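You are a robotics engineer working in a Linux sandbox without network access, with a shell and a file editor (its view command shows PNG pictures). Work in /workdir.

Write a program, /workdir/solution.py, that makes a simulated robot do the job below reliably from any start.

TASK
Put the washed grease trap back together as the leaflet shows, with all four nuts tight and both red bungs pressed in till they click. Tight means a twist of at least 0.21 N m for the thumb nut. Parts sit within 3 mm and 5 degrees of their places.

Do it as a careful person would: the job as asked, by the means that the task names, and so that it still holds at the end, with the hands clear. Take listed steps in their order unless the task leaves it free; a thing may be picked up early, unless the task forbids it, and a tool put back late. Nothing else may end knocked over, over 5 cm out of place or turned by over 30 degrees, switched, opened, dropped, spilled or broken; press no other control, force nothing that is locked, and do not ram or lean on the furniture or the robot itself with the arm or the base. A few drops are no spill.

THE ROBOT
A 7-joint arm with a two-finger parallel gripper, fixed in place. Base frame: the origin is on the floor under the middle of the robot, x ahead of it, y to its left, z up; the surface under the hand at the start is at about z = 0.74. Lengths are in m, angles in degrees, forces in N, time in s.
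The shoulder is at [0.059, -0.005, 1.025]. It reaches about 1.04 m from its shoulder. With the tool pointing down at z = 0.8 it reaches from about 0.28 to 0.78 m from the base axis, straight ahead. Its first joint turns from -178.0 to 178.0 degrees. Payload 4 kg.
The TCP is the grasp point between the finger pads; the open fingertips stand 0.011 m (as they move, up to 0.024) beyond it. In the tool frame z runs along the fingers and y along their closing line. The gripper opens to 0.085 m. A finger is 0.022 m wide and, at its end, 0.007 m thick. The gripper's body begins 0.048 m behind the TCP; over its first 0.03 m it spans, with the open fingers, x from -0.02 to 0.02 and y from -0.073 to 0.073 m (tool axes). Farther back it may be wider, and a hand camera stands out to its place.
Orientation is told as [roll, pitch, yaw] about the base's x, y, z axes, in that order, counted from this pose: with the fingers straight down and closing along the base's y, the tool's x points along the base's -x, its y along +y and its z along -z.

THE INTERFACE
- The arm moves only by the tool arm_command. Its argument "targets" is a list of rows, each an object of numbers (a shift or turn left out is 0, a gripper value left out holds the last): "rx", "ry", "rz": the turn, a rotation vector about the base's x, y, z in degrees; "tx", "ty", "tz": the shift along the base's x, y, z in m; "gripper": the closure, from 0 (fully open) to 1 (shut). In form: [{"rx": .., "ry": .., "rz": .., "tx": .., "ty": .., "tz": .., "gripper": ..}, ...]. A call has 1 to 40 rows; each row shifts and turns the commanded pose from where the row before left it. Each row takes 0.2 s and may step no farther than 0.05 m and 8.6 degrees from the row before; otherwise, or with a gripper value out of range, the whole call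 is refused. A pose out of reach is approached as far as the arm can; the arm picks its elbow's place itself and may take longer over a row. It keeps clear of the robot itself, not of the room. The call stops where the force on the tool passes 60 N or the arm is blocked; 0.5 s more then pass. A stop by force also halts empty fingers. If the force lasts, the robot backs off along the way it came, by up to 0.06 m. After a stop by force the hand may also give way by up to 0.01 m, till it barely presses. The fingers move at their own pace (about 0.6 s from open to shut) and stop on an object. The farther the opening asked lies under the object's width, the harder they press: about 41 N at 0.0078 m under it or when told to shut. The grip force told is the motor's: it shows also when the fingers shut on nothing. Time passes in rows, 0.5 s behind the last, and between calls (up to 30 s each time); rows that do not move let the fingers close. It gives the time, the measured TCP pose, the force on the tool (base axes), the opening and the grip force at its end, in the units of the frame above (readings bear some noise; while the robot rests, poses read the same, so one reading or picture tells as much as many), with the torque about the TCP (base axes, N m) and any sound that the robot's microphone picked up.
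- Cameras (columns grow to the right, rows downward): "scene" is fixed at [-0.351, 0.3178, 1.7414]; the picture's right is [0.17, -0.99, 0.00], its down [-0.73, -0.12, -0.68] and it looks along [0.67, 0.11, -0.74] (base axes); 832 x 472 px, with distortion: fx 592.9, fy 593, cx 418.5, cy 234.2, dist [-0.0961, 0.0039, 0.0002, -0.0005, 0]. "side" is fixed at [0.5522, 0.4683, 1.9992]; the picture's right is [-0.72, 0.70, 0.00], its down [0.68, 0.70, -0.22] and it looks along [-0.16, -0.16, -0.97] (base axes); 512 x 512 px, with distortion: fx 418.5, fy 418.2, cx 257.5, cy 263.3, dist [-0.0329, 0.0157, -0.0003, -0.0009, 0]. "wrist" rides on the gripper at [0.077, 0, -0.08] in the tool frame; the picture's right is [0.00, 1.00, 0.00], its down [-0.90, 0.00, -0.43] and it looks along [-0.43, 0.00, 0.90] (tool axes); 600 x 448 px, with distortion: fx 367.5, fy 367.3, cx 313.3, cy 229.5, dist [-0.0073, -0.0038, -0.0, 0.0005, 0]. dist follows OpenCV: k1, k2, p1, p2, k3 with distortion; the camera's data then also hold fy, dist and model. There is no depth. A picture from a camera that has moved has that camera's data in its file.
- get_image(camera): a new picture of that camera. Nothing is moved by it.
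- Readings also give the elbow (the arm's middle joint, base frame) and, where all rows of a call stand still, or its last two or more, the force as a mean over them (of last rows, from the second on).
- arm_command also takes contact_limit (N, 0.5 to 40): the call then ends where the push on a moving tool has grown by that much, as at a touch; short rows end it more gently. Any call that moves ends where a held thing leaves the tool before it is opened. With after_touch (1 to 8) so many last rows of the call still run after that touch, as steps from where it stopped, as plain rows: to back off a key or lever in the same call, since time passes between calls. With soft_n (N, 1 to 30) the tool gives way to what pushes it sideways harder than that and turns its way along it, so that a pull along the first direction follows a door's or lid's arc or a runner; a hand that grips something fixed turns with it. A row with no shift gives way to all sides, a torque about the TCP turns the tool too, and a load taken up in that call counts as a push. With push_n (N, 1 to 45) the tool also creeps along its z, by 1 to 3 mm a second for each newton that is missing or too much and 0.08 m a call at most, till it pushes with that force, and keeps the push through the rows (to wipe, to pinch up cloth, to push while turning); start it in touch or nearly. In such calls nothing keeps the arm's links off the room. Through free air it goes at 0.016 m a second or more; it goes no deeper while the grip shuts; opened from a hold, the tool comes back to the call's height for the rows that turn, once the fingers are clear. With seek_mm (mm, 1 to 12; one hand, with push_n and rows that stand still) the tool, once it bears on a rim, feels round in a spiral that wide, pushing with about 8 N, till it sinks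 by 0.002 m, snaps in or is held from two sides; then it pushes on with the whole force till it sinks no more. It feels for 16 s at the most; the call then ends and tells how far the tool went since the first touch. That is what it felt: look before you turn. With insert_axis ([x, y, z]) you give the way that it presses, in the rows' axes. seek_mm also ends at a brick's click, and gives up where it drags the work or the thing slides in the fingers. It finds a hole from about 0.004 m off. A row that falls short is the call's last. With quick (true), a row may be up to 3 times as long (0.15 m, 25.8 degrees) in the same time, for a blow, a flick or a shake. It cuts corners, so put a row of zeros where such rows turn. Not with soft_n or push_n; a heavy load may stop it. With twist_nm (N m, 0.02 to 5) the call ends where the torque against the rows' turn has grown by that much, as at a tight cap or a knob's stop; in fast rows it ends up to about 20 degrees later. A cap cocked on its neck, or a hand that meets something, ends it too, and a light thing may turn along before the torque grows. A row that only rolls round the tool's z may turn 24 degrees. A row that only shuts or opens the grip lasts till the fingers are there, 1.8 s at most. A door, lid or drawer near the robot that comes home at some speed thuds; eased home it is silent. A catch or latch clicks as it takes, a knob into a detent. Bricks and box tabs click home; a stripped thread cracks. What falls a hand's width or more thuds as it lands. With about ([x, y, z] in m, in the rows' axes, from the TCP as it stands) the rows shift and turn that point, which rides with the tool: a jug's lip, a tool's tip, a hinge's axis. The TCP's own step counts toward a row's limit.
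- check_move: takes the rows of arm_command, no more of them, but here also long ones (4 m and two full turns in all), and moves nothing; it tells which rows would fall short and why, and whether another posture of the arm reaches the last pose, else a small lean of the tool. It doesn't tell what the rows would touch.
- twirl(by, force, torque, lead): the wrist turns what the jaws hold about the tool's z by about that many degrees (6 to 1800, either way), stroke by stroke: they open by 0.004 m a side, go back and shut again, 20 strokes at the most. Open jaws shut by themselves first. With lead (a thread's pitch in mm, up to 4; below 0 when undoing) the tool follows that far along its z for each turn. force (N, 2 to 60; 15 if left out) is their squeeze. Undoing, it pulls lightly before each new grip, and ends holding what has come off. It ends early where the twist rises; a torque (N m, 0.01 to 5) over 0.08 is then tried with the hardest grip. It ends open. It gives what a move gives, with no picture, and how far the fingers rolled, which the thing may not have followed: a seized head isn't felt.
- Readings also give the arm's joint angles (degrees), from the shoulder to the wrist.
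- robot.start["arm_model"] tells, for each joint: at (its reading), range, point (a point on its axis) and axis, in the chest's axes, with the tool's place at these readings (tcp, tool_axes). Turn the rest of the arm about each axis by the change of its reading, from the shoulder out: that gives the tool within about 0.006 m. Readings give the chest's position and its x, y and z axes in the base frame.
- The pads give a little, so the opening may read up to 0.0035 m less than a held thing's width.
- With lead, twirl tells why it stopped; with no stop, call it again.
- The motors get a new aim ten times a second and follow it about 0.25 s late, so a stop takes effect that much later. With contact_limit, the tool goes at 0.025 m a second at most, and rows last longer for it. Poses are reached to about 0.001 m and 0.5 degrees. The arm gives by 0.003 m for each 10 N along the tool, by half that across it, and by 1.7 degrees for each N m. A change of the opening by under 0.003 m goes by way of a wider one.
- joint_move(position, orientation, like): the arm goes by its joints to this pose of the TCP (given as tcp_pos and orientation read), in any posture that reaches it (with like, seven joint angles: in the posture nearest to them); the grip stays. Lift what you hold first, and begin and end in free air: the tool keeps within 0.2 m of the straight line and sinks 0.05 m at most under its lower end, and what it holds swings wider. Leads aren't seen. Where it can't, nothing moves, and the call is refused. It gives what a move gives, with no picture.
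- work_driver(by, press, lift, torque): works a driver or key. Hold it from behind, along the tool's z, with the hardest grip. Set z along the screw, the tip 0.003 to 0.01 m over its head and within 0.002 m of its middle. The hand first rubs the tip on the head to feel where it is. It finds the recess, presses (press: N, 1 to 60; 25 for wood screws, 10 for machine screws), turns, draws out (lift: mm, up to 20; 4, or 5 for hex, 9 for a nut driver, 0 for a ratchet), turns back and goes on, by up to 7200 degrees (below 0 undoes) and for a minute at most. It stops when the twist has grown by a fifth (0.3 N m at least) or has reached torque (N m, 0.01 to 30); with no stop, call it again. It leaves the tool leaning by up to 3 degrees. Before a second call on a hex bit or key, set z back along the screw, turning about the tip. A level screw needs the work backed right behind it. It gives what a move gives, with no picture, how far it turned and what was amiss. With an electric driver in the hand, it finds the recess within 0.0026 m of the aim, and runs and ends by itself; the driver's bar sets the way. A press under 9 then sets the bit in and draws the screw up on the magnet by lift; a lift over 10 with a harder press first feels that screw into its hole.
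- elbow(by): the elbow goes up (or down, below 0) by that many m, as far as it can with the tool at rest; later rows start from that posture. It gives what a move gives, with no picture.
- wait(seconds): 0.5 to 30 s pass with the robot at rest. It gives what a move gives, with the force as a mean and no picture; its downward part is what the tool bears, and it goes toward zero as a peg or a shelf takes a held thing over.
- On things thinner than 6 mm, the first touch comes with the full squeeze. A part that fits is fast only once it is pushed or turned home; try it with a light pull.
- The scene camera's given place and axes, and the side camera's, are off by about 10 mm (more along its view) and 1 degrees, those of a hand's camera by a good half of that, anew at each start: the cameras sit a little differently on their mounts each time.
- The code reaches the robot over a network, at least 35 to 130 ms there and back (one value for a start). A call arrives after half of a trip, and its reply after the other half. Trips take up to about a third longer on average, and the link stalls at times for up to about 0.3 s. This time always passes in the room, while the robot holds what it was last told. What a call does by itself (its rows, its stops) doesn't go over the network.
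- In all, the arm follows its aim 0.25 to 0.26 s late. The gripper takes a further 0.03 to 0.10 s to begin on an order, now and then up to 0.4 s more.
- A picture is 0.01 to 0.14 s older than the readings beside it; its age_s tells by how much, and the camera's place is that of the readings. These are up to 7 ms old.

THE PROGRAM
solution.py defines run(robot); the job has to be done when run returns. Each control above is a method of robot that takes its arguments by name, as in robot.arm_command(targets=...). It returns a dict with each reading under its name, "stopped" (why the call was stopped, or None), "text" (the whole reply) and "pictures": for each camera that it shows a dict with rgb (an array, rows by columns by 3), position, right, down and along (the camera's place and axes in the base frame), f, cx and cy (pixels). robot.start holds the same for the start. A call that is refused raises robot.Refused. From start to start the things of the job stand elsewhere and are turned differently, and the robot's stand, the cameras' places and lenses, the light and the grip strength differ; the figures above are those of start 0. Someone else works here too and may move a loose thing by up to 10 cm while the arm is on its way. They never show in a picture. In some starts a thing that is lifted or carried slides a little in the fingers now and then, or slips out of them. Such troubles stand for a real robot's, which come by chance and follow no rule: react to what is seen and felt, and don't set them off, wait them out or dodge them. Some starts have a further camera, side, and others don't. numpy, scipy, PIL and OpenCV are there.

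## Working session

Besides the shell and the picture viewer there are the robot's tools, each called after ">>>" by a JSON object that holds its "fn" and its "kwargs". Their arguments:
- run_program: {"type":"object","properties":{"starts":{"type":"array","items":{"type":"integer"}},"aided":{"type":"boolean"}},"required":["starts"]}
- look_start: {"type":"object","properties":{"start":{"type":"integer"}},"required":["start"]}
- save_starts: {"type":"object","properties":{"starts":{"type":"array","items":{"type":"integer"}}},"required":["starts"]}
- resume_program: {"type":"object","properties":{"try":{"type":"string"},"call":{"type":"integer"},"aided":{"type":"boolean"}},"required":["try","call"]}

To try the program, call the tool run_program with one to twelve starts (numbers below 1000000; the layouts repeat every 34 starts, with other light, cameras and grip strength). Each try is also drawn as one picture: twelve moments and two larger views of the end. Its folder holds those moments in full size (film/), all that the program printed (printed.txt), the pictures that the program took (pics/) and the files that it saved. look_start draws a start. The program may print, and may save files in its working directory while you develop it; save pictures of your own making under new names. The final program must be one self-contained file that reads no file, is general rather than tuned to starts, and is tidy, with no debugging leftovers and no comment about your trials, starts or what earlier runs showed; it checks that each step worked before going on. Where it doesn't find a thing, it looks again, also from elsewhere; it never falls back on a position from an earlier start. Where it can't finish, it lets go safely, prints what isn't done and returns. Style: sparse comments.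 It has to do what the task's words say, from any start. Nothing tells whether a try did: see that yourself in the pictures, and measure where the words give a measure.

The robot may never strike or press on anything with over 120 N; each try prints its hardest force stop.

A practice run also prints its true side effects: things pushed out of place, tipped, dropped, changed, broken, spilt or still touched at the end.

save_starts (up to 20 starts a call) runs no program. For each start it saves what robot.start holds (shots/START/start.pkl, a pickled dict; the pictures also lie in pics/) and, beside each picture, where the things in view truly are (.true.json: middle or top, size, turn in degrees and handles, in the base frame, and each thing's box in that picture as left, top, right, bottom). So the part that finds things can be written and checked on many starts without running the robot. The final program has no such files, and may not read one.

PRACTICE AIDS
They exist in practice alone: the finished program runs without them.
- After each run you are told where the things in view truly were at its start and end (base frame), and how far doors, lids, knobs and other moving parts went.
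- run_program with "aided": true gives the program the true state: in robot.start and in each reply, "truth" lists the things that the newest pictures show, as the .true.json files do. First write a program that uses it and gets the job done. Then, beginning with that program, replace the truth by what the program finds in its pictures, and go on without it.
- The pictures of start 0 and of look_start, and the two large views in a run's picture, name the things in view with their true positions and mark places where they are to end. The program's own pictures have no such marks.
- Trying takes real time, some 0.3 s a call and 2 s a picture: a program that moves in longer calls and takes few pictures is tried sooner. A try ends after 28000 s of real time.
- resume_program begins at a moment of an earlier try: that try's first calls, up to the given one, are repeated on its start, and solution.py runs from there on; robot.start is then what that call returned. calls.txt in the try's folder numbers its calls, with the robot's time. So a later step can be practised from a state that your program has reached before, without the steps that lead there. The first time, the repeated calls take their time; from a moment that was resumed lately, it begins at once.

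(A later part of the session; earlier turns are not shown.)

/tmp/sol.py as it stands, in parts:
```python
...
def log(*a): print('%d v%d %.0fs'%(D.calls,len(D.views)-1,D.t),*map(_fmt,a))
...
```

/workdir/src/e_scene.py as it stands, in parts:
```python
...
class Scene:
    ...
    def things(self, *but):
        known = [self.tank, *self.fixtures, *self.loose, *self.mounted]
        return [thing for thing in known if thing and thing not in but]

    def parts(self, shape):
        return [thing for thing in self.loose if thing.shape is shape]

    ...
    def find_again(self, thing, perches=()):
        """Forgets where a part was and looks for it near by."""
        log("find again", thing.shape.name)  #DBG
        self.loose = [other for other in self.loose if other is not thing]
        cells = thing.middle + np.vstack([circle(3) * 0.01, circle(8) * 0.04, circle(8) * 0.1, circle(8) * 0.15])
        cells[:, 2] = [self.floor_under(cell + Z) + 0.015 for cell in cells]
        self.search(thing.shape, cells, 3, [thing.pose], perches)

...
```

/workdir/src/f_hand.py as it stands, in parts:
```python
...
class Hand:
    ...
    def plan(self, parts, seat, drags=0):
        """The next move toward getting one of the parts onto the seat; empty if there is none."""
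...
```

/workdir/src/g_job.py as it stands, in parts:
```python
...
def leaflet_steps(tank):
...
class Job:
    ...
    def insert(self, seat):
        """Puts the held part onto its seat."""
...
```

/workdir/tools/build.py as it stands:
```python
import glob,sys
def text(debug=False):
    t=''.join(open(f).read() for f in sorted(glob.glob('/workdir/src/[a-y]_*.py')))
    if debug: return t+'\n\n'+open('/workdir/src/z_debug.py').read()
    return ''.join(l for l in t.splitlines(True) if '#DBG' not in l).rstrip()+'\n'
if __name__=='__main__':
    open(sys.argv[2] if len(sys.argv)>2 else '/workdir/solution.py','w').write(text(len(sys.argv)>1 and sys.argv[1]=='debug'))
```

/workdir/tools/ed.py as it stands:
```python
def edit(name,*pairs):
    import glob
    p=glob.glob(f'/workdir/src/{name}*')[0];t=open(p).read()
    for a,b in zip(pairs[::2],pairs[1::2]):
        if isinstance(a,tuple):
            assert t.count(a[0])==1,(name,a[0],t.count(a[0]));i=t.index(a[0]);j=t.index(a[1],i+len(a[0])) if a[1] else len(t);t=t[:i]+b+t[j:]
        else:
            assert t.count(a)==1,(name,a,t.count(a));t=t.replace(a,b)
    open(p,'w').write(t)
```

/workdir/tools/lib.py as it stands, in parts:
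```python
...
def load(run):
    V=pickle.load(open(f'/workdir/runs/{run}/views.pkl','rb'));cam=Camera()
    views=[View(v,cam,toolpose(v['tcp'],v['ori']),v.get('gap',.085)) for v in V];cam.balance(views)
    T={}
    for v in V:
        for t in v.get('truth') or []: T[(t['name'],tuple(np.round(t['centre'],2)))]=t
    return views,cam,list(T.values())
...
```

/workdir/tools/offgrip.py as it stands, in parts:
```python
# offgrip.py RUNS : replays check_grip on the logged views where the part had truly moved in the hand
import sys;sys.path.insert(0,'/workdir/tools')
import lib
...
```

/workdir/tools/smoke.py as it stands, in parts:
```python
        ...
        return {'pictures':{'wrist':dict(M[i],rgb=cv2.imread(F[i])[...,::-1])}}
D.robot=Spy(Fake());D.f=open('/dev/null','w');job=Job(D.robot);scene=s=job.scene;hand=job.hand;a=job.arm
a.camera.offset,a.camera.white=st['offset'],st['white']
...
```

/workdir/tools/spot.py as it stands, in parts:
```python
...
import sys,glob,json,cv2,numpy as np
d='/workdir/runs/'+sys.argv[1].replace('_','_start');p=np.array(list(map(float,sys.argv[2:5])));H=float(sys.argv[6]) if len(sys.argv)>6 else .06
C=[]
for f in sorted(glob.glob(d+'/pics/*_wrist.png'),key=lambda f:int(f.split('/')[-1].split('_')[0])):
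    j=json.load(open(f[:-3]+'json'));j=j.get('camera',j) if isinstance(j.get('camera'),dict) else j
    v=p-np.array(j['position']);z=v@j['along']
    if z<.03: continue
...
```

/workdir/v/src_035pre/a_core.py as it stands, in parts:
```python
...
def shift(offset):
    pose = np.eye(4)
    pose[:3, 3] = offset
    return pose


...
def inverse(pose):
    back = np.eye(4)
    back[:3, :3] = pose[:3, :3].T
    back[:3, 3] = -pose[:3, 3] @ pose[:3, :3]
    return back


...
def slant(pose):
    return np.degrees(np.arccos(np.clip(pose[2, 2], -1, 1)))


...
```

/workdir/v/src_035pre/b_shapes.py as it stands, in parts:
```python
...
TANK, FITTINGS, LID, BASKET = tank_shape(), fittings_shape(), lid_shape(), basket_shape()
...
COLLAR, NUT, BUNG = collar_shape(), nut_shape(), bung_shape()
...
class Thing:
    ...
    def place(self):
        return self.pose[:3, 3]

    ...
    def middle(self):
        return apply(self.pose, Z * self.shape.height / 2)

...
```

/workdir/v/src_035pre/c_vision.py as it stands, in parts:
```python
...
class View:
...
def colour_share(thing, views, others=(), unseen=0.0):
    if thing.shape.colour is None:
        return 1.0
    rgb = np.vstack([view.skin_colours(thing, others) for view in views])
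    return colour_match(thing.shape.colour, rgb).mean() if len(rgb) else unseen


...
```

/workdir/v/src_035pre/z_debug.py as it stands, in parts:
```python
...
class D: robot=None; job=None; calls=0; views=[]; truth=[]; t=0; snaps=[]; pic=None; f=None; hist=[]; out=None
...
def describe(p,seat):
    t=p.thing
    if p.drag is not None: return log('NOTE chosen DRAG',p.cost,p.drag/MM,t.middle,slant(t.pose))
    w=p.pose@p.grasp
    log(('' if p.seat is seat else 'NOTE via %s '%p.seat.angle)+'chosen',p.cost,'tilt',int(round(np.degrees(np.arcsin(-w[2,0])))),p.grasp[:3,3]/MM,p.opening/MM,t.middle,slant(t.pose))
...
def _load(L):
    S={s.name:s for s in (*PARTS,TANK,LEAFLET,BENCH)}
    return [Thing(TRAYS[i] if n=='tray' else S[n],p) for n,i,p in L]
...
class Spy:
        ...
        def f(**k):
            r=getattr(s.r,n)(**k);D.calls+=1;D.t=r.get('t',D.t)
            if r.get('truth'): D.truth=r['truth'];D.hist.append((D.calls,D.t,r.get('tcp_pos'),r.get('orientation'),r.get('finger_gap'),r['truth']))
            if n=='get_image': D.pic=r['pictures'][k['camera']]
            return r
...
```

View /tmp/m.png

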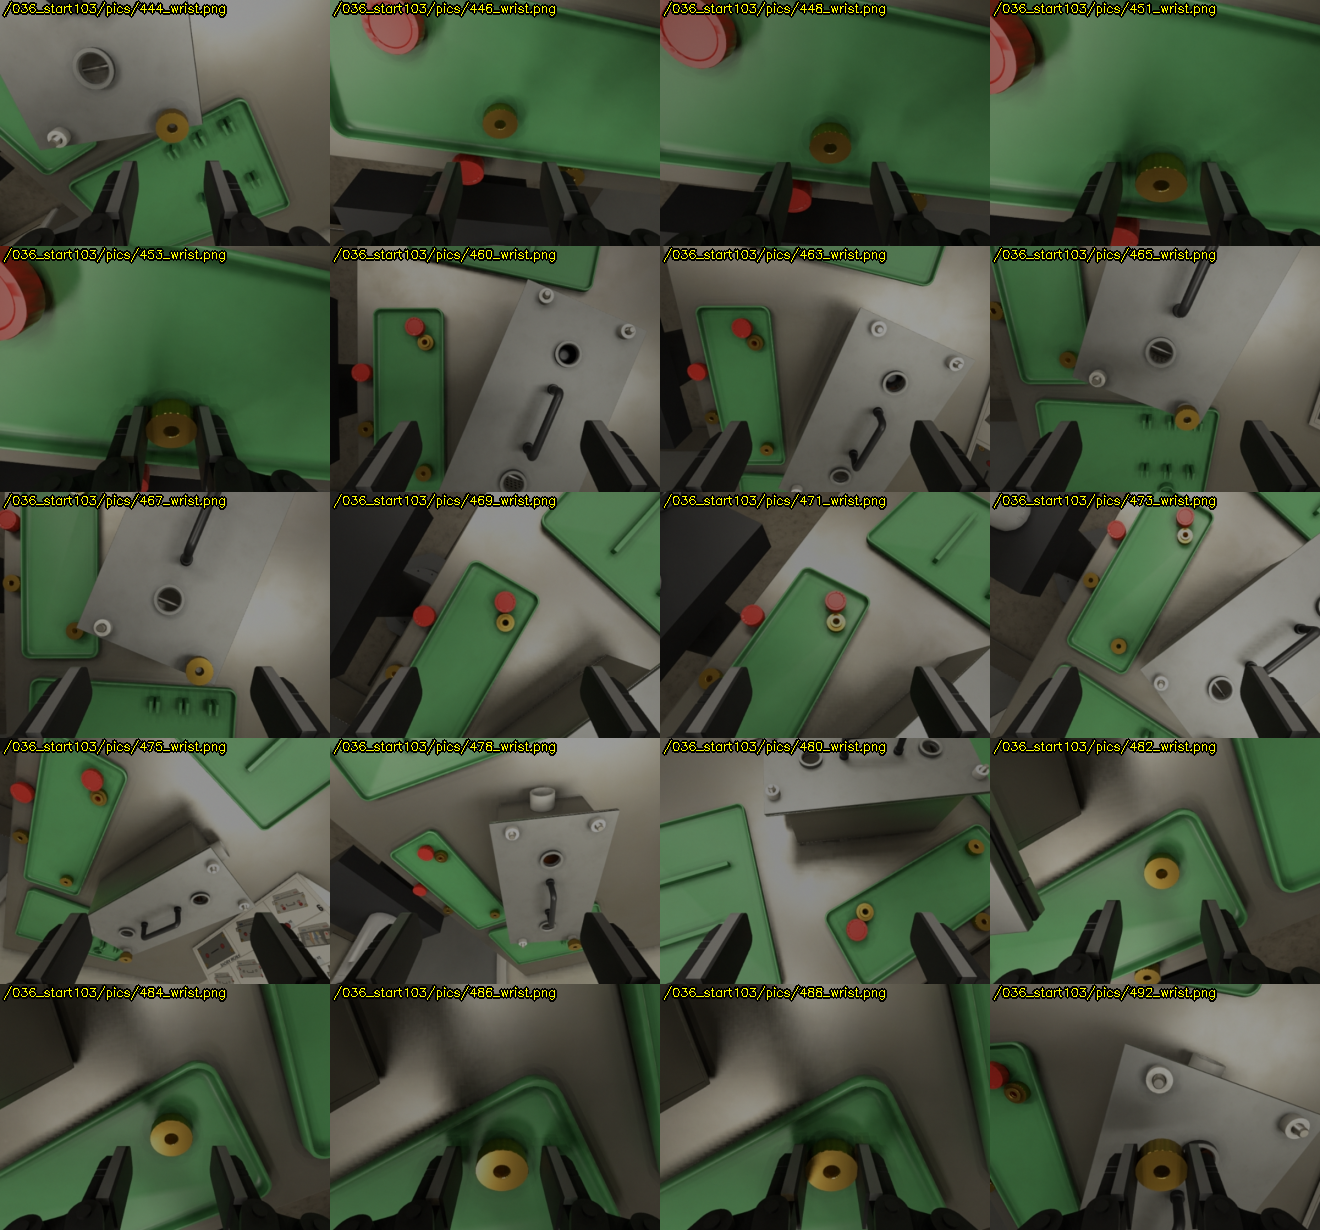

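```bash
cd /workdir && cat src/f_hand.py
```

```text
# ---------------------------------------------------------------- ways to hold the parts

TILTS = (0, -8, 8, -16, 16, -24, 24, -32, 32, -40, 40, -48, -56)
SPARES = (18 * MM, 7 * MM)
LET_GO = 5 * MM
SQUEEZE = 9 * MM
HOME = 2.5 * MM


def leaning(tilt):
    return abs(tilt) * (0.2 if tilt > 0 else 0.12)


class Hold:
    """Where the pads meet a part (mm): its width there, the band of heights that bears and the fingertips' heights."""

    def __init__(self, width, band, tips, yaw=0, slides=(0,), rolls=(0,)):
        self.width, self.band, self.tips = width * MM, np.array(band) * MM, np.array(tips) * MM
        self.yaw, self.slides, self.rolls = yaw, np.array(slides) * MM, rolls

    def grasp(self, tilt, tip, slide=0.0, roll=0.0):
        """The tool's pose in the part's frame, with the bearing patch of the pads on the part's axis."""
        axes = tool_axes(0, tilt, roll)
        pad = apply(axes, grid(np.linspace(-11, 11, 12) * MM, [0], tip_length(self.width) - np.arange(37) * MM))
        lift = tip - pad[:, 2].min()
        patch = pad[(pad[:, 2] + lift >= self.band[0]) & (pad[:, 2] + lift <= self.band[1])].mean(0)
        return turn(Z * self.yaw) @ shift((slide - patch[0], -patch[1], lift)) @ axes

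    def weakness(self, grasp):
        """The cost of bearing on only a short length of a round part, allowing for a miss of 2 mm."""
        x, _, z = apply(inverse(grasp), grid((-2 * MM, 2 * MM), [0], np.arange(*self.band, 0.25 * MM))).T
        bite = 0.25 * ((np.abs(x) < 11 * MM) & (z < tip_length(self.width))).reshape(2, -1).sum(1).min()
        return 5 * max(0.0, 7 - bite) if bite >= 3 else np.inf


PLATE_SLIDES, SMALL_SLIDES = (0, -20, 20, -40, 40), (0, -3, 3, -6, 6)
HOLDS = {
    STANDPIPE: Hold(31.7, (30, 66), (40, 48)),
    CARTRIDGE: Hold(25, (72, 88), (66,)),
    BELL: Hold(15.6, (44, 66), (46.5,)),
    ORANGE: Hold(4, (0, 102), (74, 82), 90, PLATE_SLIDES),
    BLUE: Hold(4, (0, 102), (82, 88), 90),
    BLACK: Hold(4, (78, 102), (82, 88), 90, PLATE_SLIDES),
    BASKET: Hold(5.8, (94, 100), (80,), 90, rolls=(0, -15, 15, -30, 30)),
    LID: Hold(9.4, (34, 43), (20,), rolls=(0, -15, 15, -30, 30)),
    COLLAR: Hold(17.5, (0, 9), (1.3,), slides=SMALL_SLIDES),
    NUT: Hold(27.5, (4, 15), (1.8, 5, 9), slides=SMALL_SLIDES),
    BUNG: Hold(31.3, (9, 21), (8.5, 11, 15), slides=SMALL_SLIDES),
}
SQUAT = (COLLAR, NUT, BUNG)
FALLEN_HOLDS = {**HOLDS, BELL: Hold(54.6, (4, 44), ()), CARTRIDGE: Hold(24.2, (2, 82), ()),
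                STANDPIPE: Hold(31.7, (2, 66), ())}
SELF_RIGHTING = {COLLAR: 35, NUT: 30, BUNG: 22, BELL: 18}
FALLEN = 20


@functools.lru_cache(None)
def grasps_for(shape, angle):
    """Grasps for an upright part, or to set a fallen one down tipped by an angle; each with its cost, in order."""
    if angle is None:
        hold = HOLDS[shape]
        grasps = [(leaning(tilt) + 0.2 * abs(roll) + (0.6 * abs(slide) + tip - hold.tips[0]) / MM,
                   hold.grasp(tilt, tip, slide, roll))
                  for tilt, tip, slide, roll in grid(TILTS, hold.tips, hold.slides, hold.rolls)]
    else:
        hold = FALLEN_HOLDS[shape]
        highest, tip = max(hold.band.mean(), hold.band[1] - 0.016), tip_length(hold.width)
        grasps = [(leaning(tilt) + 0.6 * abs(x) + 0.3 * (12 - depth) + 300 * (highest - height),
                   shift(Z * height) @ turn(-Y * angle) @ tool_axes(0, tilt) @ shift((x * MM, 0, depth * MM - tip)))
                  for tilt, x, depth, height in grid(TILTS, (0, -4, 4, -8, 8)[:5 if shape in SQUAT else 1],
                                                     (1, 3, 5, 8, 12), np.arange(highest, hold.band[0], -0.01))]
        room = clearance([grasp for _, grasp in grasps], hand_balls(hold.width + 4 * MM), [Thing(shape, np.eye(4))])
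        grasps = itertools.compress(grasps, room > 0)
    grasps = [(cost + (0 if shape.period else hold.weakness(grasp)), grasp) for cost, grasp in grasps]
    return sorted((pair for pair in grasps if np.isfinite(pair[0])), key=first)


@functools.lru_cache(None)
def spins(shape):
    return np.array([turn(Z * yaw) for yaw in range(0, 360, shape.period or 10)])


def crowding(room):
    return np.where(room > 0, 30 * ramp(room, 8 * MM, 0) ** 2 + 3 * ramp(room, 0.02, 0), np.inf)


class Seat:
    """Where a part belongs (mm, in its base's frame) and at which heights above that it may catch on the way down."""

    def __init__(self, shape, base, x, y, z, gates, mark=None, angle=None):
        self.shape, self.base, self.mark, self.angle = shape, base, mark, angle
        self.hold = (HOLDS if angle is None else FALLEN_HOLDS)[shape]
        self.rests = spins(shape) if angle is None else spins(shape)[::2] @ resting(shape, angle)
        self.local, self.gates = shift(np.array([x, y, z]) * MM), np.array(gates) * MM

    @property
    def pose(self):
        return self.base.pose @ self.local

    @property
    def targets(self):
        return self.pose @ self.rests

    @property
    def hover(self):
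        return self.gates[0] + 12 * MM

    @property
    def perches(self):
        return [apply(self.pose, Z * height) for height in (0, *self.gates)]

    def miss(self, thing):
        return thing.place - self.pose[:3, 3]


Plan = collections.namedtuple("Plan", "cost thing pose seat grasp opening drag", defaults=(np.inf, *[None] * 6))


def nudges_for(seat):
    """Small shifts to try, nearest first, where a part catches on its way in."""
    if seat.shape in (ORANGE, BLUE, BLACK):
        steps = [(x, y, yaw) for size in (1, 2) for x, y, yaw in
                 size * np.array([(0, 1.8, 0), (0, -1.8, 0), (2, 0, 0), (-2, 0, 0), (0, 0, 1.5), (0, 0, -1.5)])]
    else:
        size = 1.2 if seat.mark or seat.shape is LID else 2
        steps = [*circle(6) * size, *circle(12) * 2 * size]
        if seat.shape is LID:
            steps[6:6] = [(*step[:2], yaw) for step in (0 * X, *circle(4) * size) for yaw in (-0.5, 0.5)]
    return seat.pose @ [stand(x * MM, y * MM, 0, yaw) for x, y, yaw in [0 * X, *steps]] @ inverse(seat.pose)


# ---------------------------------------------------------------- picking and placing

class Hand:
    def __init__(self, scene):
        self.scene, self.arm = scene, scene.arm
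        self.shape = self.hold = self.grip = self.trace = self.origin = self.dropped = None
        self.misses = []

    def costs(self, poses, heights, balls, things, lenience=MM, lift=raised):
        """How awkward it is to come down to each tool pose; infinite where it cannot be done."""
        top = lift(poses, max(heights))
        cost = self.scene.strain(poses, 5 * lenience) + self.arm.strain(top, 0.045) / 2
        cost += np.maximum(norm(self.arm.wrist(top)) - FARTHEST, 0) / lenience
        fine = np.isfinite(cost)
        if fine.any():
            path = np.concatenate([lift(poses[fine], height) for height in heights])
            cost[fine] += crowding(clearance(path, balls, things, 0.02).reshape(len(heights), -1).min(0))
        return cost

    def distrust(self, poses):
        """The cost of being like a grasp that has just failed."""
        return sum(12 * ramp(norm(poses[:, :3, 0] - miss[:3, 0]) + 20 * norm(poses[:, :3, 3] - miss[:3, 3]), 0.9, 0.2)
                   for miss in self.misses)

    def placing_costs(self, seat, grasp, lenience=MM):
        poses = seat.targets @ grasp
        balls = hand_balls(seat.hold.width + 2 * LET_GO * (seat.shape is NUT))
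        heights = np.linspace(0, seat.hover, int(seat.hover / 0.03) + 2)
        cost = self.costs(poses, heights, balls, self.scene.things(), lenience + 1.5 * MM * bool(seat.shape.period))
        if seat.shape is NUT and seat.mark:
            room = np.array([turning_room(cost, index) for index in range(len(cost))])
            cost = np.where(room >= 50, 1500 / (np.minimum(room, 240) + 1), np.inf)
        return poses, cost

    def plan_move(self, thing, seat, toll, best):
        """The best grasp both to take a thing and to seat it, if with the toll that beats the best plan so far."""
        width, others, twins = seat.hold.width, self.scene.things(thing), thing.pose @ spins(thing.shape)
        if thing.shape in REVERSIBLE and seat.angle is not None:
            twins = np.vstack([twins, twins @ reversal(thing.shape)])
        for oddness, grasp in grasps_for(thing.shape, seat.angle):
            rise = twins[:, 2] @ grasp
            fine = (rise[:, 2] < -0.45) & (np.abs(rise[:, 1]) < 0.6)
            fine &= rise[:, 3] + rise[:, 2] * tip_length(width) - np.abs(rise[:, 0]) * 0.01 > thing.bottom
            poses, skew, placing = twins[fine], 20 * np.abs(rise[fine, 1]) * (not thing.shape.period), None
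            for extra, spare in zip((0, 4), SPARES):
                base = toll + oddness + extra + (placing or 0)
                if base >= best.cost or not len(poses):
                    break
                balls = np.vstack([hand_balls(width + spare), hand_balls(width)])
                cost = self.costs(poses @ grasp, (0, 0.012, 0.035, 0.06), balls, others, MM, drawn_back)
                cost += base + skew + self.distrust(poses @ grasp)
                if cost.min() < best.cost and placing is None:
                    placing = self.placing_costs(seat, grasp)[1].min()
                    cost += placing
                if cost.min() < best.cost:
                    best = Plan(cost.min(), thing, poses[cost.argmin()], seat, grasp, width + spare)
        return best

    def rightable(self, seat, others):
        """For each way to lay a part on a spot, whether the hand then has room to lean toward its top."""
        poses = np.array([shift(apply(target, Z * seat.hold.band.mean())) @ tool_axes(heading(target[:, 2]), -45)
                          for target in seat.targets]) @ shift(-Z * 0.02)
        return self.costs(poses, (0, 0.06), hand_balls(seat.hold.width + SPARES[0]), others) < 12

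    def plan_detour(self, thing, toll, best):
        """A move to a free spot, on which a fallen part is also turned toward upright."""
        angles = [None]
        if slant(thing.pose) > FALLEN:
            angles = {0, SELF_RIGHTING.get(thing.shape, 0), 90, 132 if thing.shape is BELL else 180}
            angles = sorted({wrap(side * angle) for angle in angles for side in (1, -1)
                             if angle < slant(thing.pose) + 30}, key=abs)
        for angle, spot in itertools.product(angles, self.free_spots(thing)):
            seat = Seat(thing.shape, spot, 0, 0, 0, [20], angle=angle)
            if abs(angle or 0) == 90:
                seat.rests = seat.rests[self.rightable(seat, self.scene.things(thing))]
            if len(seat.rests):
                best = self.plan_move(thing, seat, toll + 10 + 0.7 * abs(angle or 0), best)
        return best

    def drag_steps(self, thing):
        """The steps by which a part is free to slide, those toward the most room first."""
        others, steps, table = self.scene.things(thing), circle(16) * 0.022, inverse(self.scene.bench.pose)
        paths = thing.middle + steps[:, None] * np.linspace(0, 1, 6)[:, None]
        low, high = (np.min([other.distance(paths + Z * rise, thing.bottom + 2 * MM + rise) for other in others], 0)
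                     for rise in (0, 0.05))
        radius = thing.shape.solids[:, 3].max()
        free = low.min(1) > np.minimum(low[:, 0] - MM, radius)
        free &= apply(table, paths[:, -1])[:, 0] > radius + 5 * MM
        room = np.minimum(low[:, -1], 0.035) + 0.5 * np.minimum(high[:, -1], 0.08)
        return steps[free][np.argsort(-room[free])]

    def plan_drag(self, thing, seat, toll, best):
        """A slide of a small part into the open, under the fingertips, after which it can be taken."""
        others, top = self.scene.things(thing), np.r_[thing.middle[:2], thing.spans()[1].max()]
        for step in self.drag_steps(thing)[:4:3]:
            moved = Thing(thing.shape, shift(step) @ thing.pose)
            after = self.plan_detour(moved, toll + 12, self.plan_move(moved, seat, 12, Plan(best.cost)))
            pose = self.fingertip_pose(top + step * 0.12, others, step) if after.thing or not best.thing else None
            if pose is not None:
                best = Plan(min(after.cost, 500), thing, grasp=pose, drag=step)
        return best

    def plan(self, parts, seat, drags=0):
        """The next move toward getting one of the parts onto the seat; empty if there is none."""
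        best, toll = Plan(), np.inf
        for oddness, grasp in grasps_for(seat.shape, None):
            if oddness < toll:
                toll = min(toll, oddness + self.placing_costs(seat, grasp)[1].min())
        for thing in parts:
            if slant(thing.pose) < FALLEN or thing.shape.period:
                best = self.plan_move(thing, seat, 0, best)
        for thing in parts:
            if best.cost > toll + 10 and not thing.shape.period:
                best = self.plan_detour(thing, toll, best)
            if best.cost > toll + 12 + 10 * drags and thing.shape in SQUAT:
                best = self.plan_drag(thing, seat, toll, best)
        return best

    def fingertip_pose(self, point, others, step=0 * X):
        """The tool's pose with the shut fingers on a point, from where it can also move on by a step."""
        options, balls = [], hand_balls(0.0)
        for tilt in TILTS:
            end = np.array([0.01 * np.sign(tilt), 0, tip_length(0.0)])
            poses = shift(point) @ spins(BUNG) @ tool_axes(0, tilt) @ shift(-end)
            cost = sum(self.costs(shift(move) @ poses, (3 * MM, 0.03), balls, others) for move in (0 * X, step))
            options.append((cost.min() + 2 * leaning(tilt), poses[cost.argmin()]))
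        cost, pose = min(options, key=first)
        return pose if np.isfinite(cost) else None

    def drag(self, pose, step):
        arm = self.arm
        self.scene.travel(raised(pose, 0.03), 0.0)
        if not arm.settle(raised(pose, 4 * MM)) and arm.feel(raised(pose, -6 * MM), 2.5):
            arm.follow([], rest=3, push_n=4)
            arm.follow([shift(step) @ arm.aim], step=3 * MM, push_n=4)
        self.back_off(0.06)

    def make_room(self, thing):
        """Eases the tank a little away from a part that lies close to its side; false where that is no help."""
        arm, scene, tank = self.arm, self.scene, self.scene.tank.pose
        x, y, z = apply(inverse(tank), thing.middle)
        if abs(x) > 0.19 or not 0.076 < abs(y) < 0.18 or z > 0.05:
            return False
        way = -np.sign(y) * tank[:3, 1]
        pose = self.fingertip_pose(apply(tank, (x / 2, 0, 0.1)) - way * 0.11, scene.things())
        if pose is None:
            return False
        scene.travel(raised(pose, 0.04), 0.0)
        if not arm.feel(pose, 4) and arm.feel(shift(way * 0.03) @ pose, 3):
            touch = arm.pose
            for _ in range(16):
                if (arm.pose - touch)[:3, 3] @ way < 0.035 and norm(arm.force) < 45:
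                    arm.follow([shift(way * 4 * MM - Z * (arm.pose - touch)[2, 3] / 2) @ arm.aim], rest=1)
            log("NOTE tank eased", arm.force)  #DBG
        arm.follow([pose, raised(pose, 0.06)])
        scene.find_tank_again()
        scene.find_again(thing)
        return True

    def pick(self, plan):
        """Takes a thing; false if it turns out not to be where it was."""
        arm, scene, thing, grasp, opening = self.arm, self.scene, plan.thing, plan.grasp, plan.opening
        thing.pose, width = plan.pose, plan.seat.hold.width
        scene.travel(drawn_back(thing.pose @ grasp, 0.06), opening)
        views = []
        for height in (0.03, 0, 0):
            views.append(scene.look())
            seen = scene.refine(thing, views)
            if not seen or norm(seen.middle - thing.middle) > 5 * MM:
                return self.back_off(0.07)
            thing.pose = seen.pose
            if height and thing.shape in SQUAT:
                scene.track_trays(views, (14, 8, 4))
                if clearance([thing.pose @ grasp], hand_balls(opening), scene.trays())[0] < 0:
                    return self.back_off(0.07)
            goal = drawn_back(thing.pose @ grasp, height)
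            if norm(goal[:3, 3] - arm.pose[:3, 3]) > 0.7 * MM and arm.feel(goal, 4, 2):
                if arm.pose[2, 3] > goal[2, 3] + 1.5 * MM:
                    return self.back_off(0.07)
        arm.set_gap(max(0.0, width - SQUEEZE))
        if abs(arm.gap - width) > 2.5 * MM:
            arm.set_gap(opening)
            return self.back_off(0.07)
        scene.loose.remove(thing)
        self.shape, self.hold = thing.shape, plan.seat.hold
        self.carry(self.squeezed(thing, inverse(grasp)))
        self.origin, self.trace = self.held(), traced(self.held(), scene.look())
        log("grip", arm.gap / MM, arm.reading["grip_force"], len(self.trace.edges), self.held())  #DBG
        if arm.feel(raised(arm.aim, 0.012), 9, 0) or (thing.shape in SQUAT and arm.bears(2.2)):
            arm.follow([self.tool_for(self.origin.pose)])
            raise Stuck("it is stuck")
        arm.follow([raised(arm.aim, 0.04)], step=0.015)
        return True

    def carry(self, grip):
        arm, balls, self.grip = self.arm, self.shape.balls, grip
        arm.load, arm.foot = np.c_[apply(grip, balls[:, :3]), balls[:, 3]], grip[:3, 3]
        arm.least_gap = (self.hold.width + arm.asked_gap) / 2

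    def squeezed(self, thing, planned):
        """The part's pose in the hand, once the pads have centred and squared it."""
        pinch = Z * self.hold.band[1]
        drift = apply(inverse(self.arm.pose) @ thing.pose, pinch) - apply(planned, pinch)
        rock = turn_between(planned, inverse(self.arm.pose) @ thing.pose)
        return shift(drift * (1, 0, 1)) @ swing(apply(planned, pinch), rock * Y) @ planned

    def back_off(self, height):
        self.arm.follow([(raised if self.shape else drawn_back)(self.arm.aim, height)], step=0.02, rest=2)
        return False

    def held(self):
        return Thing(self.shape, self.arm.pose @ self.grip)

    def tool_for(self, target, height=0.0):
        return raised(target, height) @ inverse(self.grip)

    def height_over(self, target):
        return self.held().place[2] - target[2, 3]

    def rises(self, target):
        """How high each point of the held part is over its place."""
        return apply(self.held().pose - target, self.shape.balls[:, :3])[:, 2]

    def check_grip(self, *guesses):
        """Follows the part if it has slid between the pads or swung on its handle; returns the view."""
        view, held, hangs = self.scene.look(), self.held(), self.shape in (BASKET, LID)
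        pinch, across = apply(view.tool, Z * (0.006 if hangs else 0.014)), view.tool[:3, 1]
        along = unit(np.cross(across, Z))
        up = np.cross(along, across)
        moves = freedom(pinch, (0.4, 0.3, 2), (1.2 if hangs else 0.3, 1, 0.3), np.c_[along, across, up])

        def tried(pose, size=1.0):
            return fit(Thing(self.trace, pose), [view], moves * size, (), (5, 3))

        best, score = _, still = tried(held.pose, np.array([0.3, 1, 0.06, 0.25 if hangs else 1, 0.1, 1]))
        slide, roll = (0 * X, 4 * along) if hangs else (2.5 * along, 0 * X)
        slid = [shift((slide * side - up * drop) * MM) @ swing(pinch, across * rock + roll * side) @ held.pose
                for drop, rock, side in grid((0, 2, -2, 4, 6, 8, 11, 14, 17, 20), (0, -4, 4, -9, 9), (0, -1, 1, -2, 2))]
        for seen, worth in map(tried, slid + [pose for pose in guesses if norm(pose[:3, 3] - held.place) < 0.024]):
            moved, turned = seen.place - held.place, norm(turn_between(held.pose, seen.pose))
            worth -= 3 * norm(moved) + (0 if hangs else 0.008 * turned + 20 * abs(along @ moved))
            if worth > max(score + 0.01, still + 0.13, 0.3):
                best, score = seen, worth
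        log("in hand", (best.place - held.place) / MM, slant(best.pose), still, score, held)  #DBG
        if score > still:
            self.carry(inverse(view.tool) @ best.pose)
            log("SLID", self.held())  #DBG
        return view

    def bring(self, seat):
        """Carries the held part over its seat; returns the pose that it is to end in."""
        scene = self.scene
        for _ in range(3):
            poses, cost = self.placing_costs(seat, inverse(self.grip), 1.8 * MM)
            if not np.isfinite(cost.min()):
                raise Failed("it cannot be put in place the way it is held")
            cost += [norm(turn_between(self.arm.aim, pose)) / 200 for pose in poses]
            over = raised(poses[cost.argmin()], seat.hover)
            scene.travel(self.aside(over) if seat.mark else over)
            view = self.check_grip()
            if seat.base is not scene.tank or self.shape is LID or scene.track_tank([view], [self.held()]):
                break
            log("TANK LOST")  #DBG
            scene.find_tank_again()
        if seat.mark:
            self.aim_at_mark(seat, view)
        return seat.targets[cost.argmin()]

    def aside(self, pose):
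        """A pose near by from which the camera sees past the held part to what is under it."""
        back, balls = unit(pose[:3, 0] * (-1, -1, 0)), np.vstack([hand_balls(self.arm.gap), self.arm.load])
        poses = [self.arm.drawn_in(shift((back * away + Z * rise) * MM) @ pose)
                 for rise, away in itertools.product((12, 25, 40), (35, 27, 19))]
        return poses[clearance(poses, balls, self.scene.things(), 5 * MM).argmax()]

    def aim_at_mark(self, seat, view):
        mark = Thing(seat.mark, seat.pose @ shift(-Z * (seat.mark.height if seat.mark is COLLAR else seat.local[2, 3])))
        seen, score = fit(mark, [view], freedom(mark.place, (0.8, 0.8, 0)), [self.held()], (7, 4, 3))
        log("mark", (seen.place - mark.place) / MM, score)  #DBG
        if score > 0.4:
            seat.local = inverse(seat.base.pose) @ shift(seen.place - mark.place) @ seat.pose

    def lower(self, target, seat, near):
        """Lets the part down until it bears, feeling about where it catches; returns the target as it was found."""
        arm = self.arm
        for gate, floor in zip(seat.gates, [*(seat.gates[1:] + 7 * MM), -3 * MM]):
            if self.height_over(target) > gate + 3 * MM:
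                arm.settle(self.tool_for(target, gate + 3 * MM))
            trials = iter(nudges_for(seat) @ target)
            for limit in (4, 8, 8, 8, 9):
                if not arm.feel(self.tool_for(target, floor), limit):
                    break
                if self.height_over(target) > near:
                    across = arm.pose[:3, 1]
                    self.check_grip(*(swing(target[:3, 3], across * rock) @ target for rock in range(-9, 10, 3)))
                if self.height_over(target) <= near:
                    return target
                log("caught at", self.height_over(target) / MM, self.rises(target).max() / MM, arm.force, self.held())  #DBG
                if not seat.mark and self.rises(target).max() > gate - 8 * MM:
                    target = self.peck(target, trials)
                elif self.height_over(target) > gate - 5 * MM and limit > 4:
                    target = self.seek(target)
        return target

    def seek(self, target):
        arm = self.arm
        arm.follow([], rest=3, push_n=8, seek_mm=4, insert_axis=[0, 0, -1])
        arm.aim = raised(arm.aim, -2 * MM * (not arm.reading["stopped"]))
        arm.follow([raised(arm.aim, 2 * MM)])
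        arm.relax()
        log("seek", (self.held().place - target[:3, 3]) / MM, arm.force, self.held())  #DBG
        arm.aim = arm.pose
        return shift((self.held().place - target[:3, 3]) * (1, 1, 0)) @ target

    def peck(self, target, trials):
        """Tries other targets until the part sinks; the lid stays cocked, so that its low end keeps its studs."""
        arm, rock = self.arm, turn_between(target, self.held().pose) * (1, 1, 0)
        cocked = swing(target[:3, 3], rock * (self.shape is LID))
        rises = self.rises(cocked @ target)
        height, lift = rises.max(), np.ptp(rises) + 3 * MM
        for trial in trials:
            arm.follow([raised(arm.aim, lift), self.tool_for(cocked @ trial, height + 3 * MM)], rest=2)
            arm.settle(self.tool_for(cocked @ trial, height + 2 * MM))
            arm.feel(self.tool_for(cocked @ trial, height - 4 * MM), 5)
            if self.height_over(target) < height - 2.5 * MM:
                log("pecked in", (trial[:3, 3] - target[:3, 3]) / MM, turn_between(target, trial))  #DBG
                return trial
            lift = 3 * MM
        raise Failed("it does not go in")

    def release(self):
        self.dropped, self.shape = self.held(), None
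        self.arm.unload()
        self.arm.set_gap(self.hold.width + LET_GO)
        return self.dropped

    def set_down(self, seat):
        self.arm.feel(self.tool_for(self.bring(seat), -0.01), 3)
        return self.release()

    def put_back(self):
        """Returns the held part to where it was taken from, or at least onto whatever is under it."""
        target = self.origin.pose
        try:
            if norm(self.held().place - self.origin.place) > 0.02:
                self.back_off(max(0.0, min(0.13, TABLE + 0.15 - self.held().bottom)))
                self.scene.travel(self.tool_for(target, 0.05))
                self.check_grip()
            self.lower(target, Seat(self.shape, self.origin, 0, 0, 0, [14]), 6 * MM)
        except Slipped:
            pass
        except Failed:
            self.arm.least_gap = -1.0
            self.arm.feel(raised(self.arm.aim, TABLE - self.held().bottom), 3)

    def free_spots(self, thing):
        """Clear spots on the table or the small tray where a part can be stood, each facing away from the robot."""
        scene, others = self.scene, self.scene.things(thing)
        cells = apply(scene.bench.pose, grid(np.arange(0.08, 0.5, 0.02), np.arange(-0.5, 0.51, 0.02), [0.01]))
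        low = np.min([other.distance(cells, TABLE + 6 * MM) for other in others], axis=0)
        low -= max(0.016, thing.shape.extent / 2)
        high = np.min([other.distance(cells + Z * 0.06, TABLE + 0.03) for other in others], axis=0)
        away = cells - self.arm.shoulder
        cost = np.abs(norm(away[:, :2]) - 0.48) - 2 * np.minimum(high, 0.14) - 4 * np.minimum(low, 0.03)
        for tray in scene.trays():
            if tray.shape is not TRAYS[-1]:
                low[tray.distance(cells - Z * 8 * MM) < 0] = 0
        spots = []
        for index in np.argsort(cost):
            if low[index] > 0.01 and len(spots) < 3 and all(norm(cells[index] - spot.place) > 0.1 for spot in spots):
                pose = stand(*cells[index, :2], scene.floor_under(cells[index]), heading(away[index]))
                spots.append(Thing(BENCH, pose))
        return spots


def turning_room(cost, index):
    """Degrees that the hand can turn clockwise from one of evenly spaced yaws."""
    clear = np.roll(cost, -index - 1)[::-1] < 25
    return (np.argmin(np.r_[clear, False]) - 1) * 360 / len(cost)
```

>>> {"fn": "save_starts", "kwargs": {"starts": [103,107]}}

```text
shots/103: start.pkl, pics/000_scene.true.json, pics/000_wrist.true.json, pics/000_side.true.json
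shots/107: start.pkl, pics/000_scene.true.json, pics/000_wrist.true.json, pics/000_side.true.json
```

```bash
cd /workdir && export OMP_NUM_THREADS=1 OPENBLAS_NUM_THREADS=1 && cat > tools/blind.py <<'EOF'
# usage: blind.py RUN_start "code": replays the survey of an unaided run from its pictures; V(n) gives the view of picture n
import sys,pickle,glob,time,json;sys.path.insert(0,'/workdir/tools')
import build
exec(compile(build.text(True),'sol','exec'))
d='/workdir/runs/'+sys.argv[1].replace('_','_start');S=pickle.load(open('/workdir/shots/%s/start.pkl'%sys.argv[1].split('_')[1],'rb'))
F={int(f.split('/')[-1].split('_')[0]):f for f in glob.glob(d+'/pics/*_wrist.png')};N=sorted(F)
def pic(n): return dict(json.load(open(F[n][:-3]+'json')),rgb=cv2.imread(F[n])[...,::-1])
def campose(p):
    T=shift(p['position']);T[:3,:3]=Rotation.from_matrix(np.c_[p['right'],p['down'],p['along']]).as_matrix();return T
class Fake:
    class Refused(Exception): pass
    start=S
D.robot=Spy(Fake());D.f=open('/dev/null','w');job=Job(D.robot);scene=s=job.scene;hand=job.hand;a=job.arm
mount=inverse(a.pose)@campose(S['pictures']['wrist'])
def V(n,gap=.085):
    p=pic(n);v=View(p,a.camera,campose(p)@inverse(mount),gap);s.last_view=v;v.n=n;return v
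it=iter(N[1:])
Scene.overview=lambda s,b:[V(next(it)) for _ in range(6)]
Scene.circle_tank=lambda s:[V(next(it)) for _ in range(5)]
Scene.explore=lambda s,p,views,d=0:views.append(V(next(it)))
t0=time.time()
exec(sys.argv[2])
print('time',time.time()-t0)
EOF
ls runs/036_start103/pics | grep png | head -20 | tr '\n' ' '; python3 tools/blind.py 036_103 "
s.survey()
pickle.dump((a.camera.offset,a.camera.white,s.tank.pose,_dump(s.fixtures),_dump(s.loose)),open('/tmp/103.pkl','wb'))
" 2>&1 | tail -40 | cut -c1-160
```

```text
000_scene.png 000_side.png 000_wrist.png 007_wrist.png 010_wrist.png 012_wrist.png 015_wrist.png 017_wrist.png 020_wrist.png 022_wrist.png 025_wrist.png 027_wrist.png 031_wrist.png 038_wrist.png 042_wrist.png 044_wrist.png 046_wrist.png 050_wrist.png 055_wrist.png 068_wrist.png 0 v-1 0s gauge 0.746 [0.638 0.2] [0.562 0.001 0.74] [-0.354 -1.89 8.51]
0 v-1 0s bench [0.753 0.629 0.588] [0.247 0.002 0.74] -0.144
0 v-1 0s leaflet [0.646 0.469 0.732 0.315 0.731 0.731]
0 v-1 0s spot lid [0.62 0.363 0.777] 0.952 0.742 <?>
0 v-1 0s spot basket [0.414 -0.299 0.794] 0.000 0.791 <?>
0 v-1 0s spot orange baffle [0.593 -0.307 0.796] 1.03 0.736 <?>
0 v-1 0s spot blue baffle [0.498 -0.301 0.796] 0.369 0.725 <?>
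0 v-1 0s spot black baffle [0.545 -0.304 0.796] 0.247 0.687 <?>
0 v-1 0s spot bell [0.322 -0.321 0.777] 0.000 0.711 <?>
0 v-1 0s spot cartridge [0.473 -0.535 0.785] 0.000 0.798 <?>
0 v-1 0s spot standpipe [0.415 -0.431 0.777] 0.000 0.754 <?>
0 v-1 0s spot bung [0.267 0.059 0.75] 0.000 0.802 <?>
0 v-1 0s spot bung [0.384 0.111 0.754] 0.000 0.72 <?>
0 v-1 0s spot nut [0.374 -0.121 0.752] 0.000 0.856 <?>
0 v-1 0s spot nut [0.325 0.037 0.752] 0.000 0.736 <?>
0 v-1 0s spot nut [0.271 -0.043 0.748] 0.000 0.618 <?>
0 v-1 0s spot nut [0.282 0.219 0.747] 0.000 0.536 <?>
0 v-1 0s spot collar [0.379 -0.065 0.749] 0.000 0.84 <?>
0 v-1 0s spot collar [0.307 -0.114 0.749] 0.000 0.804 <?>
0 v-1 0s spot collar [0.372 -0.015 0.748] 0.000 0.793 <?>
0 v-1 0s spot collar [0.332 0.079 0.749] 0.000 0.77 <?>
0 v-1 0s tray 0 [0.46 -0.336 0.737] 0.779
0 v-1 0s tray 1 [0.534 0.352 0.737] 0.72
0 v-1 0s tray 2 [0.347 0.003 0.738] 0.739
time 25.30231285095215
```

```bash
cd /workdir && export OMP_NUM_THREADS=1 OPENBLAS_NUM_THREADS=1 && cat > /tmp/e.py <<'EOF'
import sys; sys.path.insert(0,'/workdir/tools')
from ed import edit
edit('e_', '''                if score < 0.33:
                    log("NOTE gone"''','''                if score < 0.33 or colour_share(thing, near, self.things(thing), 1.0) < 0.2:
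                    log("NOTE gone"''')
EOF
python3 /tmp/e.py; cat > /tmp/t.py <<'EOF'
o=pickle.load(open('/tmp/103.pkl','rb'));a.camera.offset,a.camera.white=o[:2];s.tank=Thing(TANK,o[2]);s.fixtures=_load(o[3]);s.bench=s.fixtures[0];a.facing=0
steps=leaflet_steps(s.tank)
s.loose=[t for t in _load(o[4]) if t.shape is BUNG or (t.shape is NUT and t.place[1]<0)]
s.mounted=[Thing(k.shape,k.pose) for k in steps[:13]]
it=iter([n for n in N if n>=460]);V(453)
s.find_again(Thing(NUT,shift([.42,.03,.9])))
print([(t.shape.name,t.middle.round(3),round(slant(t.pose))) for t in s.loose])
nut=[t for t in s.parts(NUT) if t.place[1]>0]
p=hand.plan(nut,steps[13]);describe(p,steps[13])
EOF
python3 tools/blind.py 036_103 "$(cat /tmp/t.py)" 2>&1 | tail -40 | cut -c1-260
```

```text
0 v-1 0s find again nut
0 v-1 0s tray moved [0.068 -1.06 0.000] 0.873
0 v-1 0s tray moved [0.446 0.697 0.000] 0.835
0 v-1 0s NOTE gone bung [0.382 0.11 0.744] 0.379
0 v-1 0s spot bung [0.363 0.139 0.754] 0.000 0.725 <?>
0 v-1 0s likeliest nut 2 0.698 [0.379 0.112 0.75] 0.000 <?>
0 v-1 0s examine [0.379 0.112 0.75]
0 v-1 0s likeliest nut 2 0.68 [0.379 0.112 0.752] 180 <?>
[('bung', array([0.267, 0.059, 0.75 ]), 0), ('nut', array([ 0.374, -0.121,  0.752]), 0), ('nut', array([ 0.271, -0.043,  0.748]), 0), ('bung', array([0.363, 0.139, 0.754]), 0), ('nut', array([0.379, 0.112, 0.752]), 180)]
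0 v-1 0s NOTE chosen DRAG 113 [-8.42 -20.3 0.000] [0.379 0.112 0.752] 180
time 14.775769472122192
```

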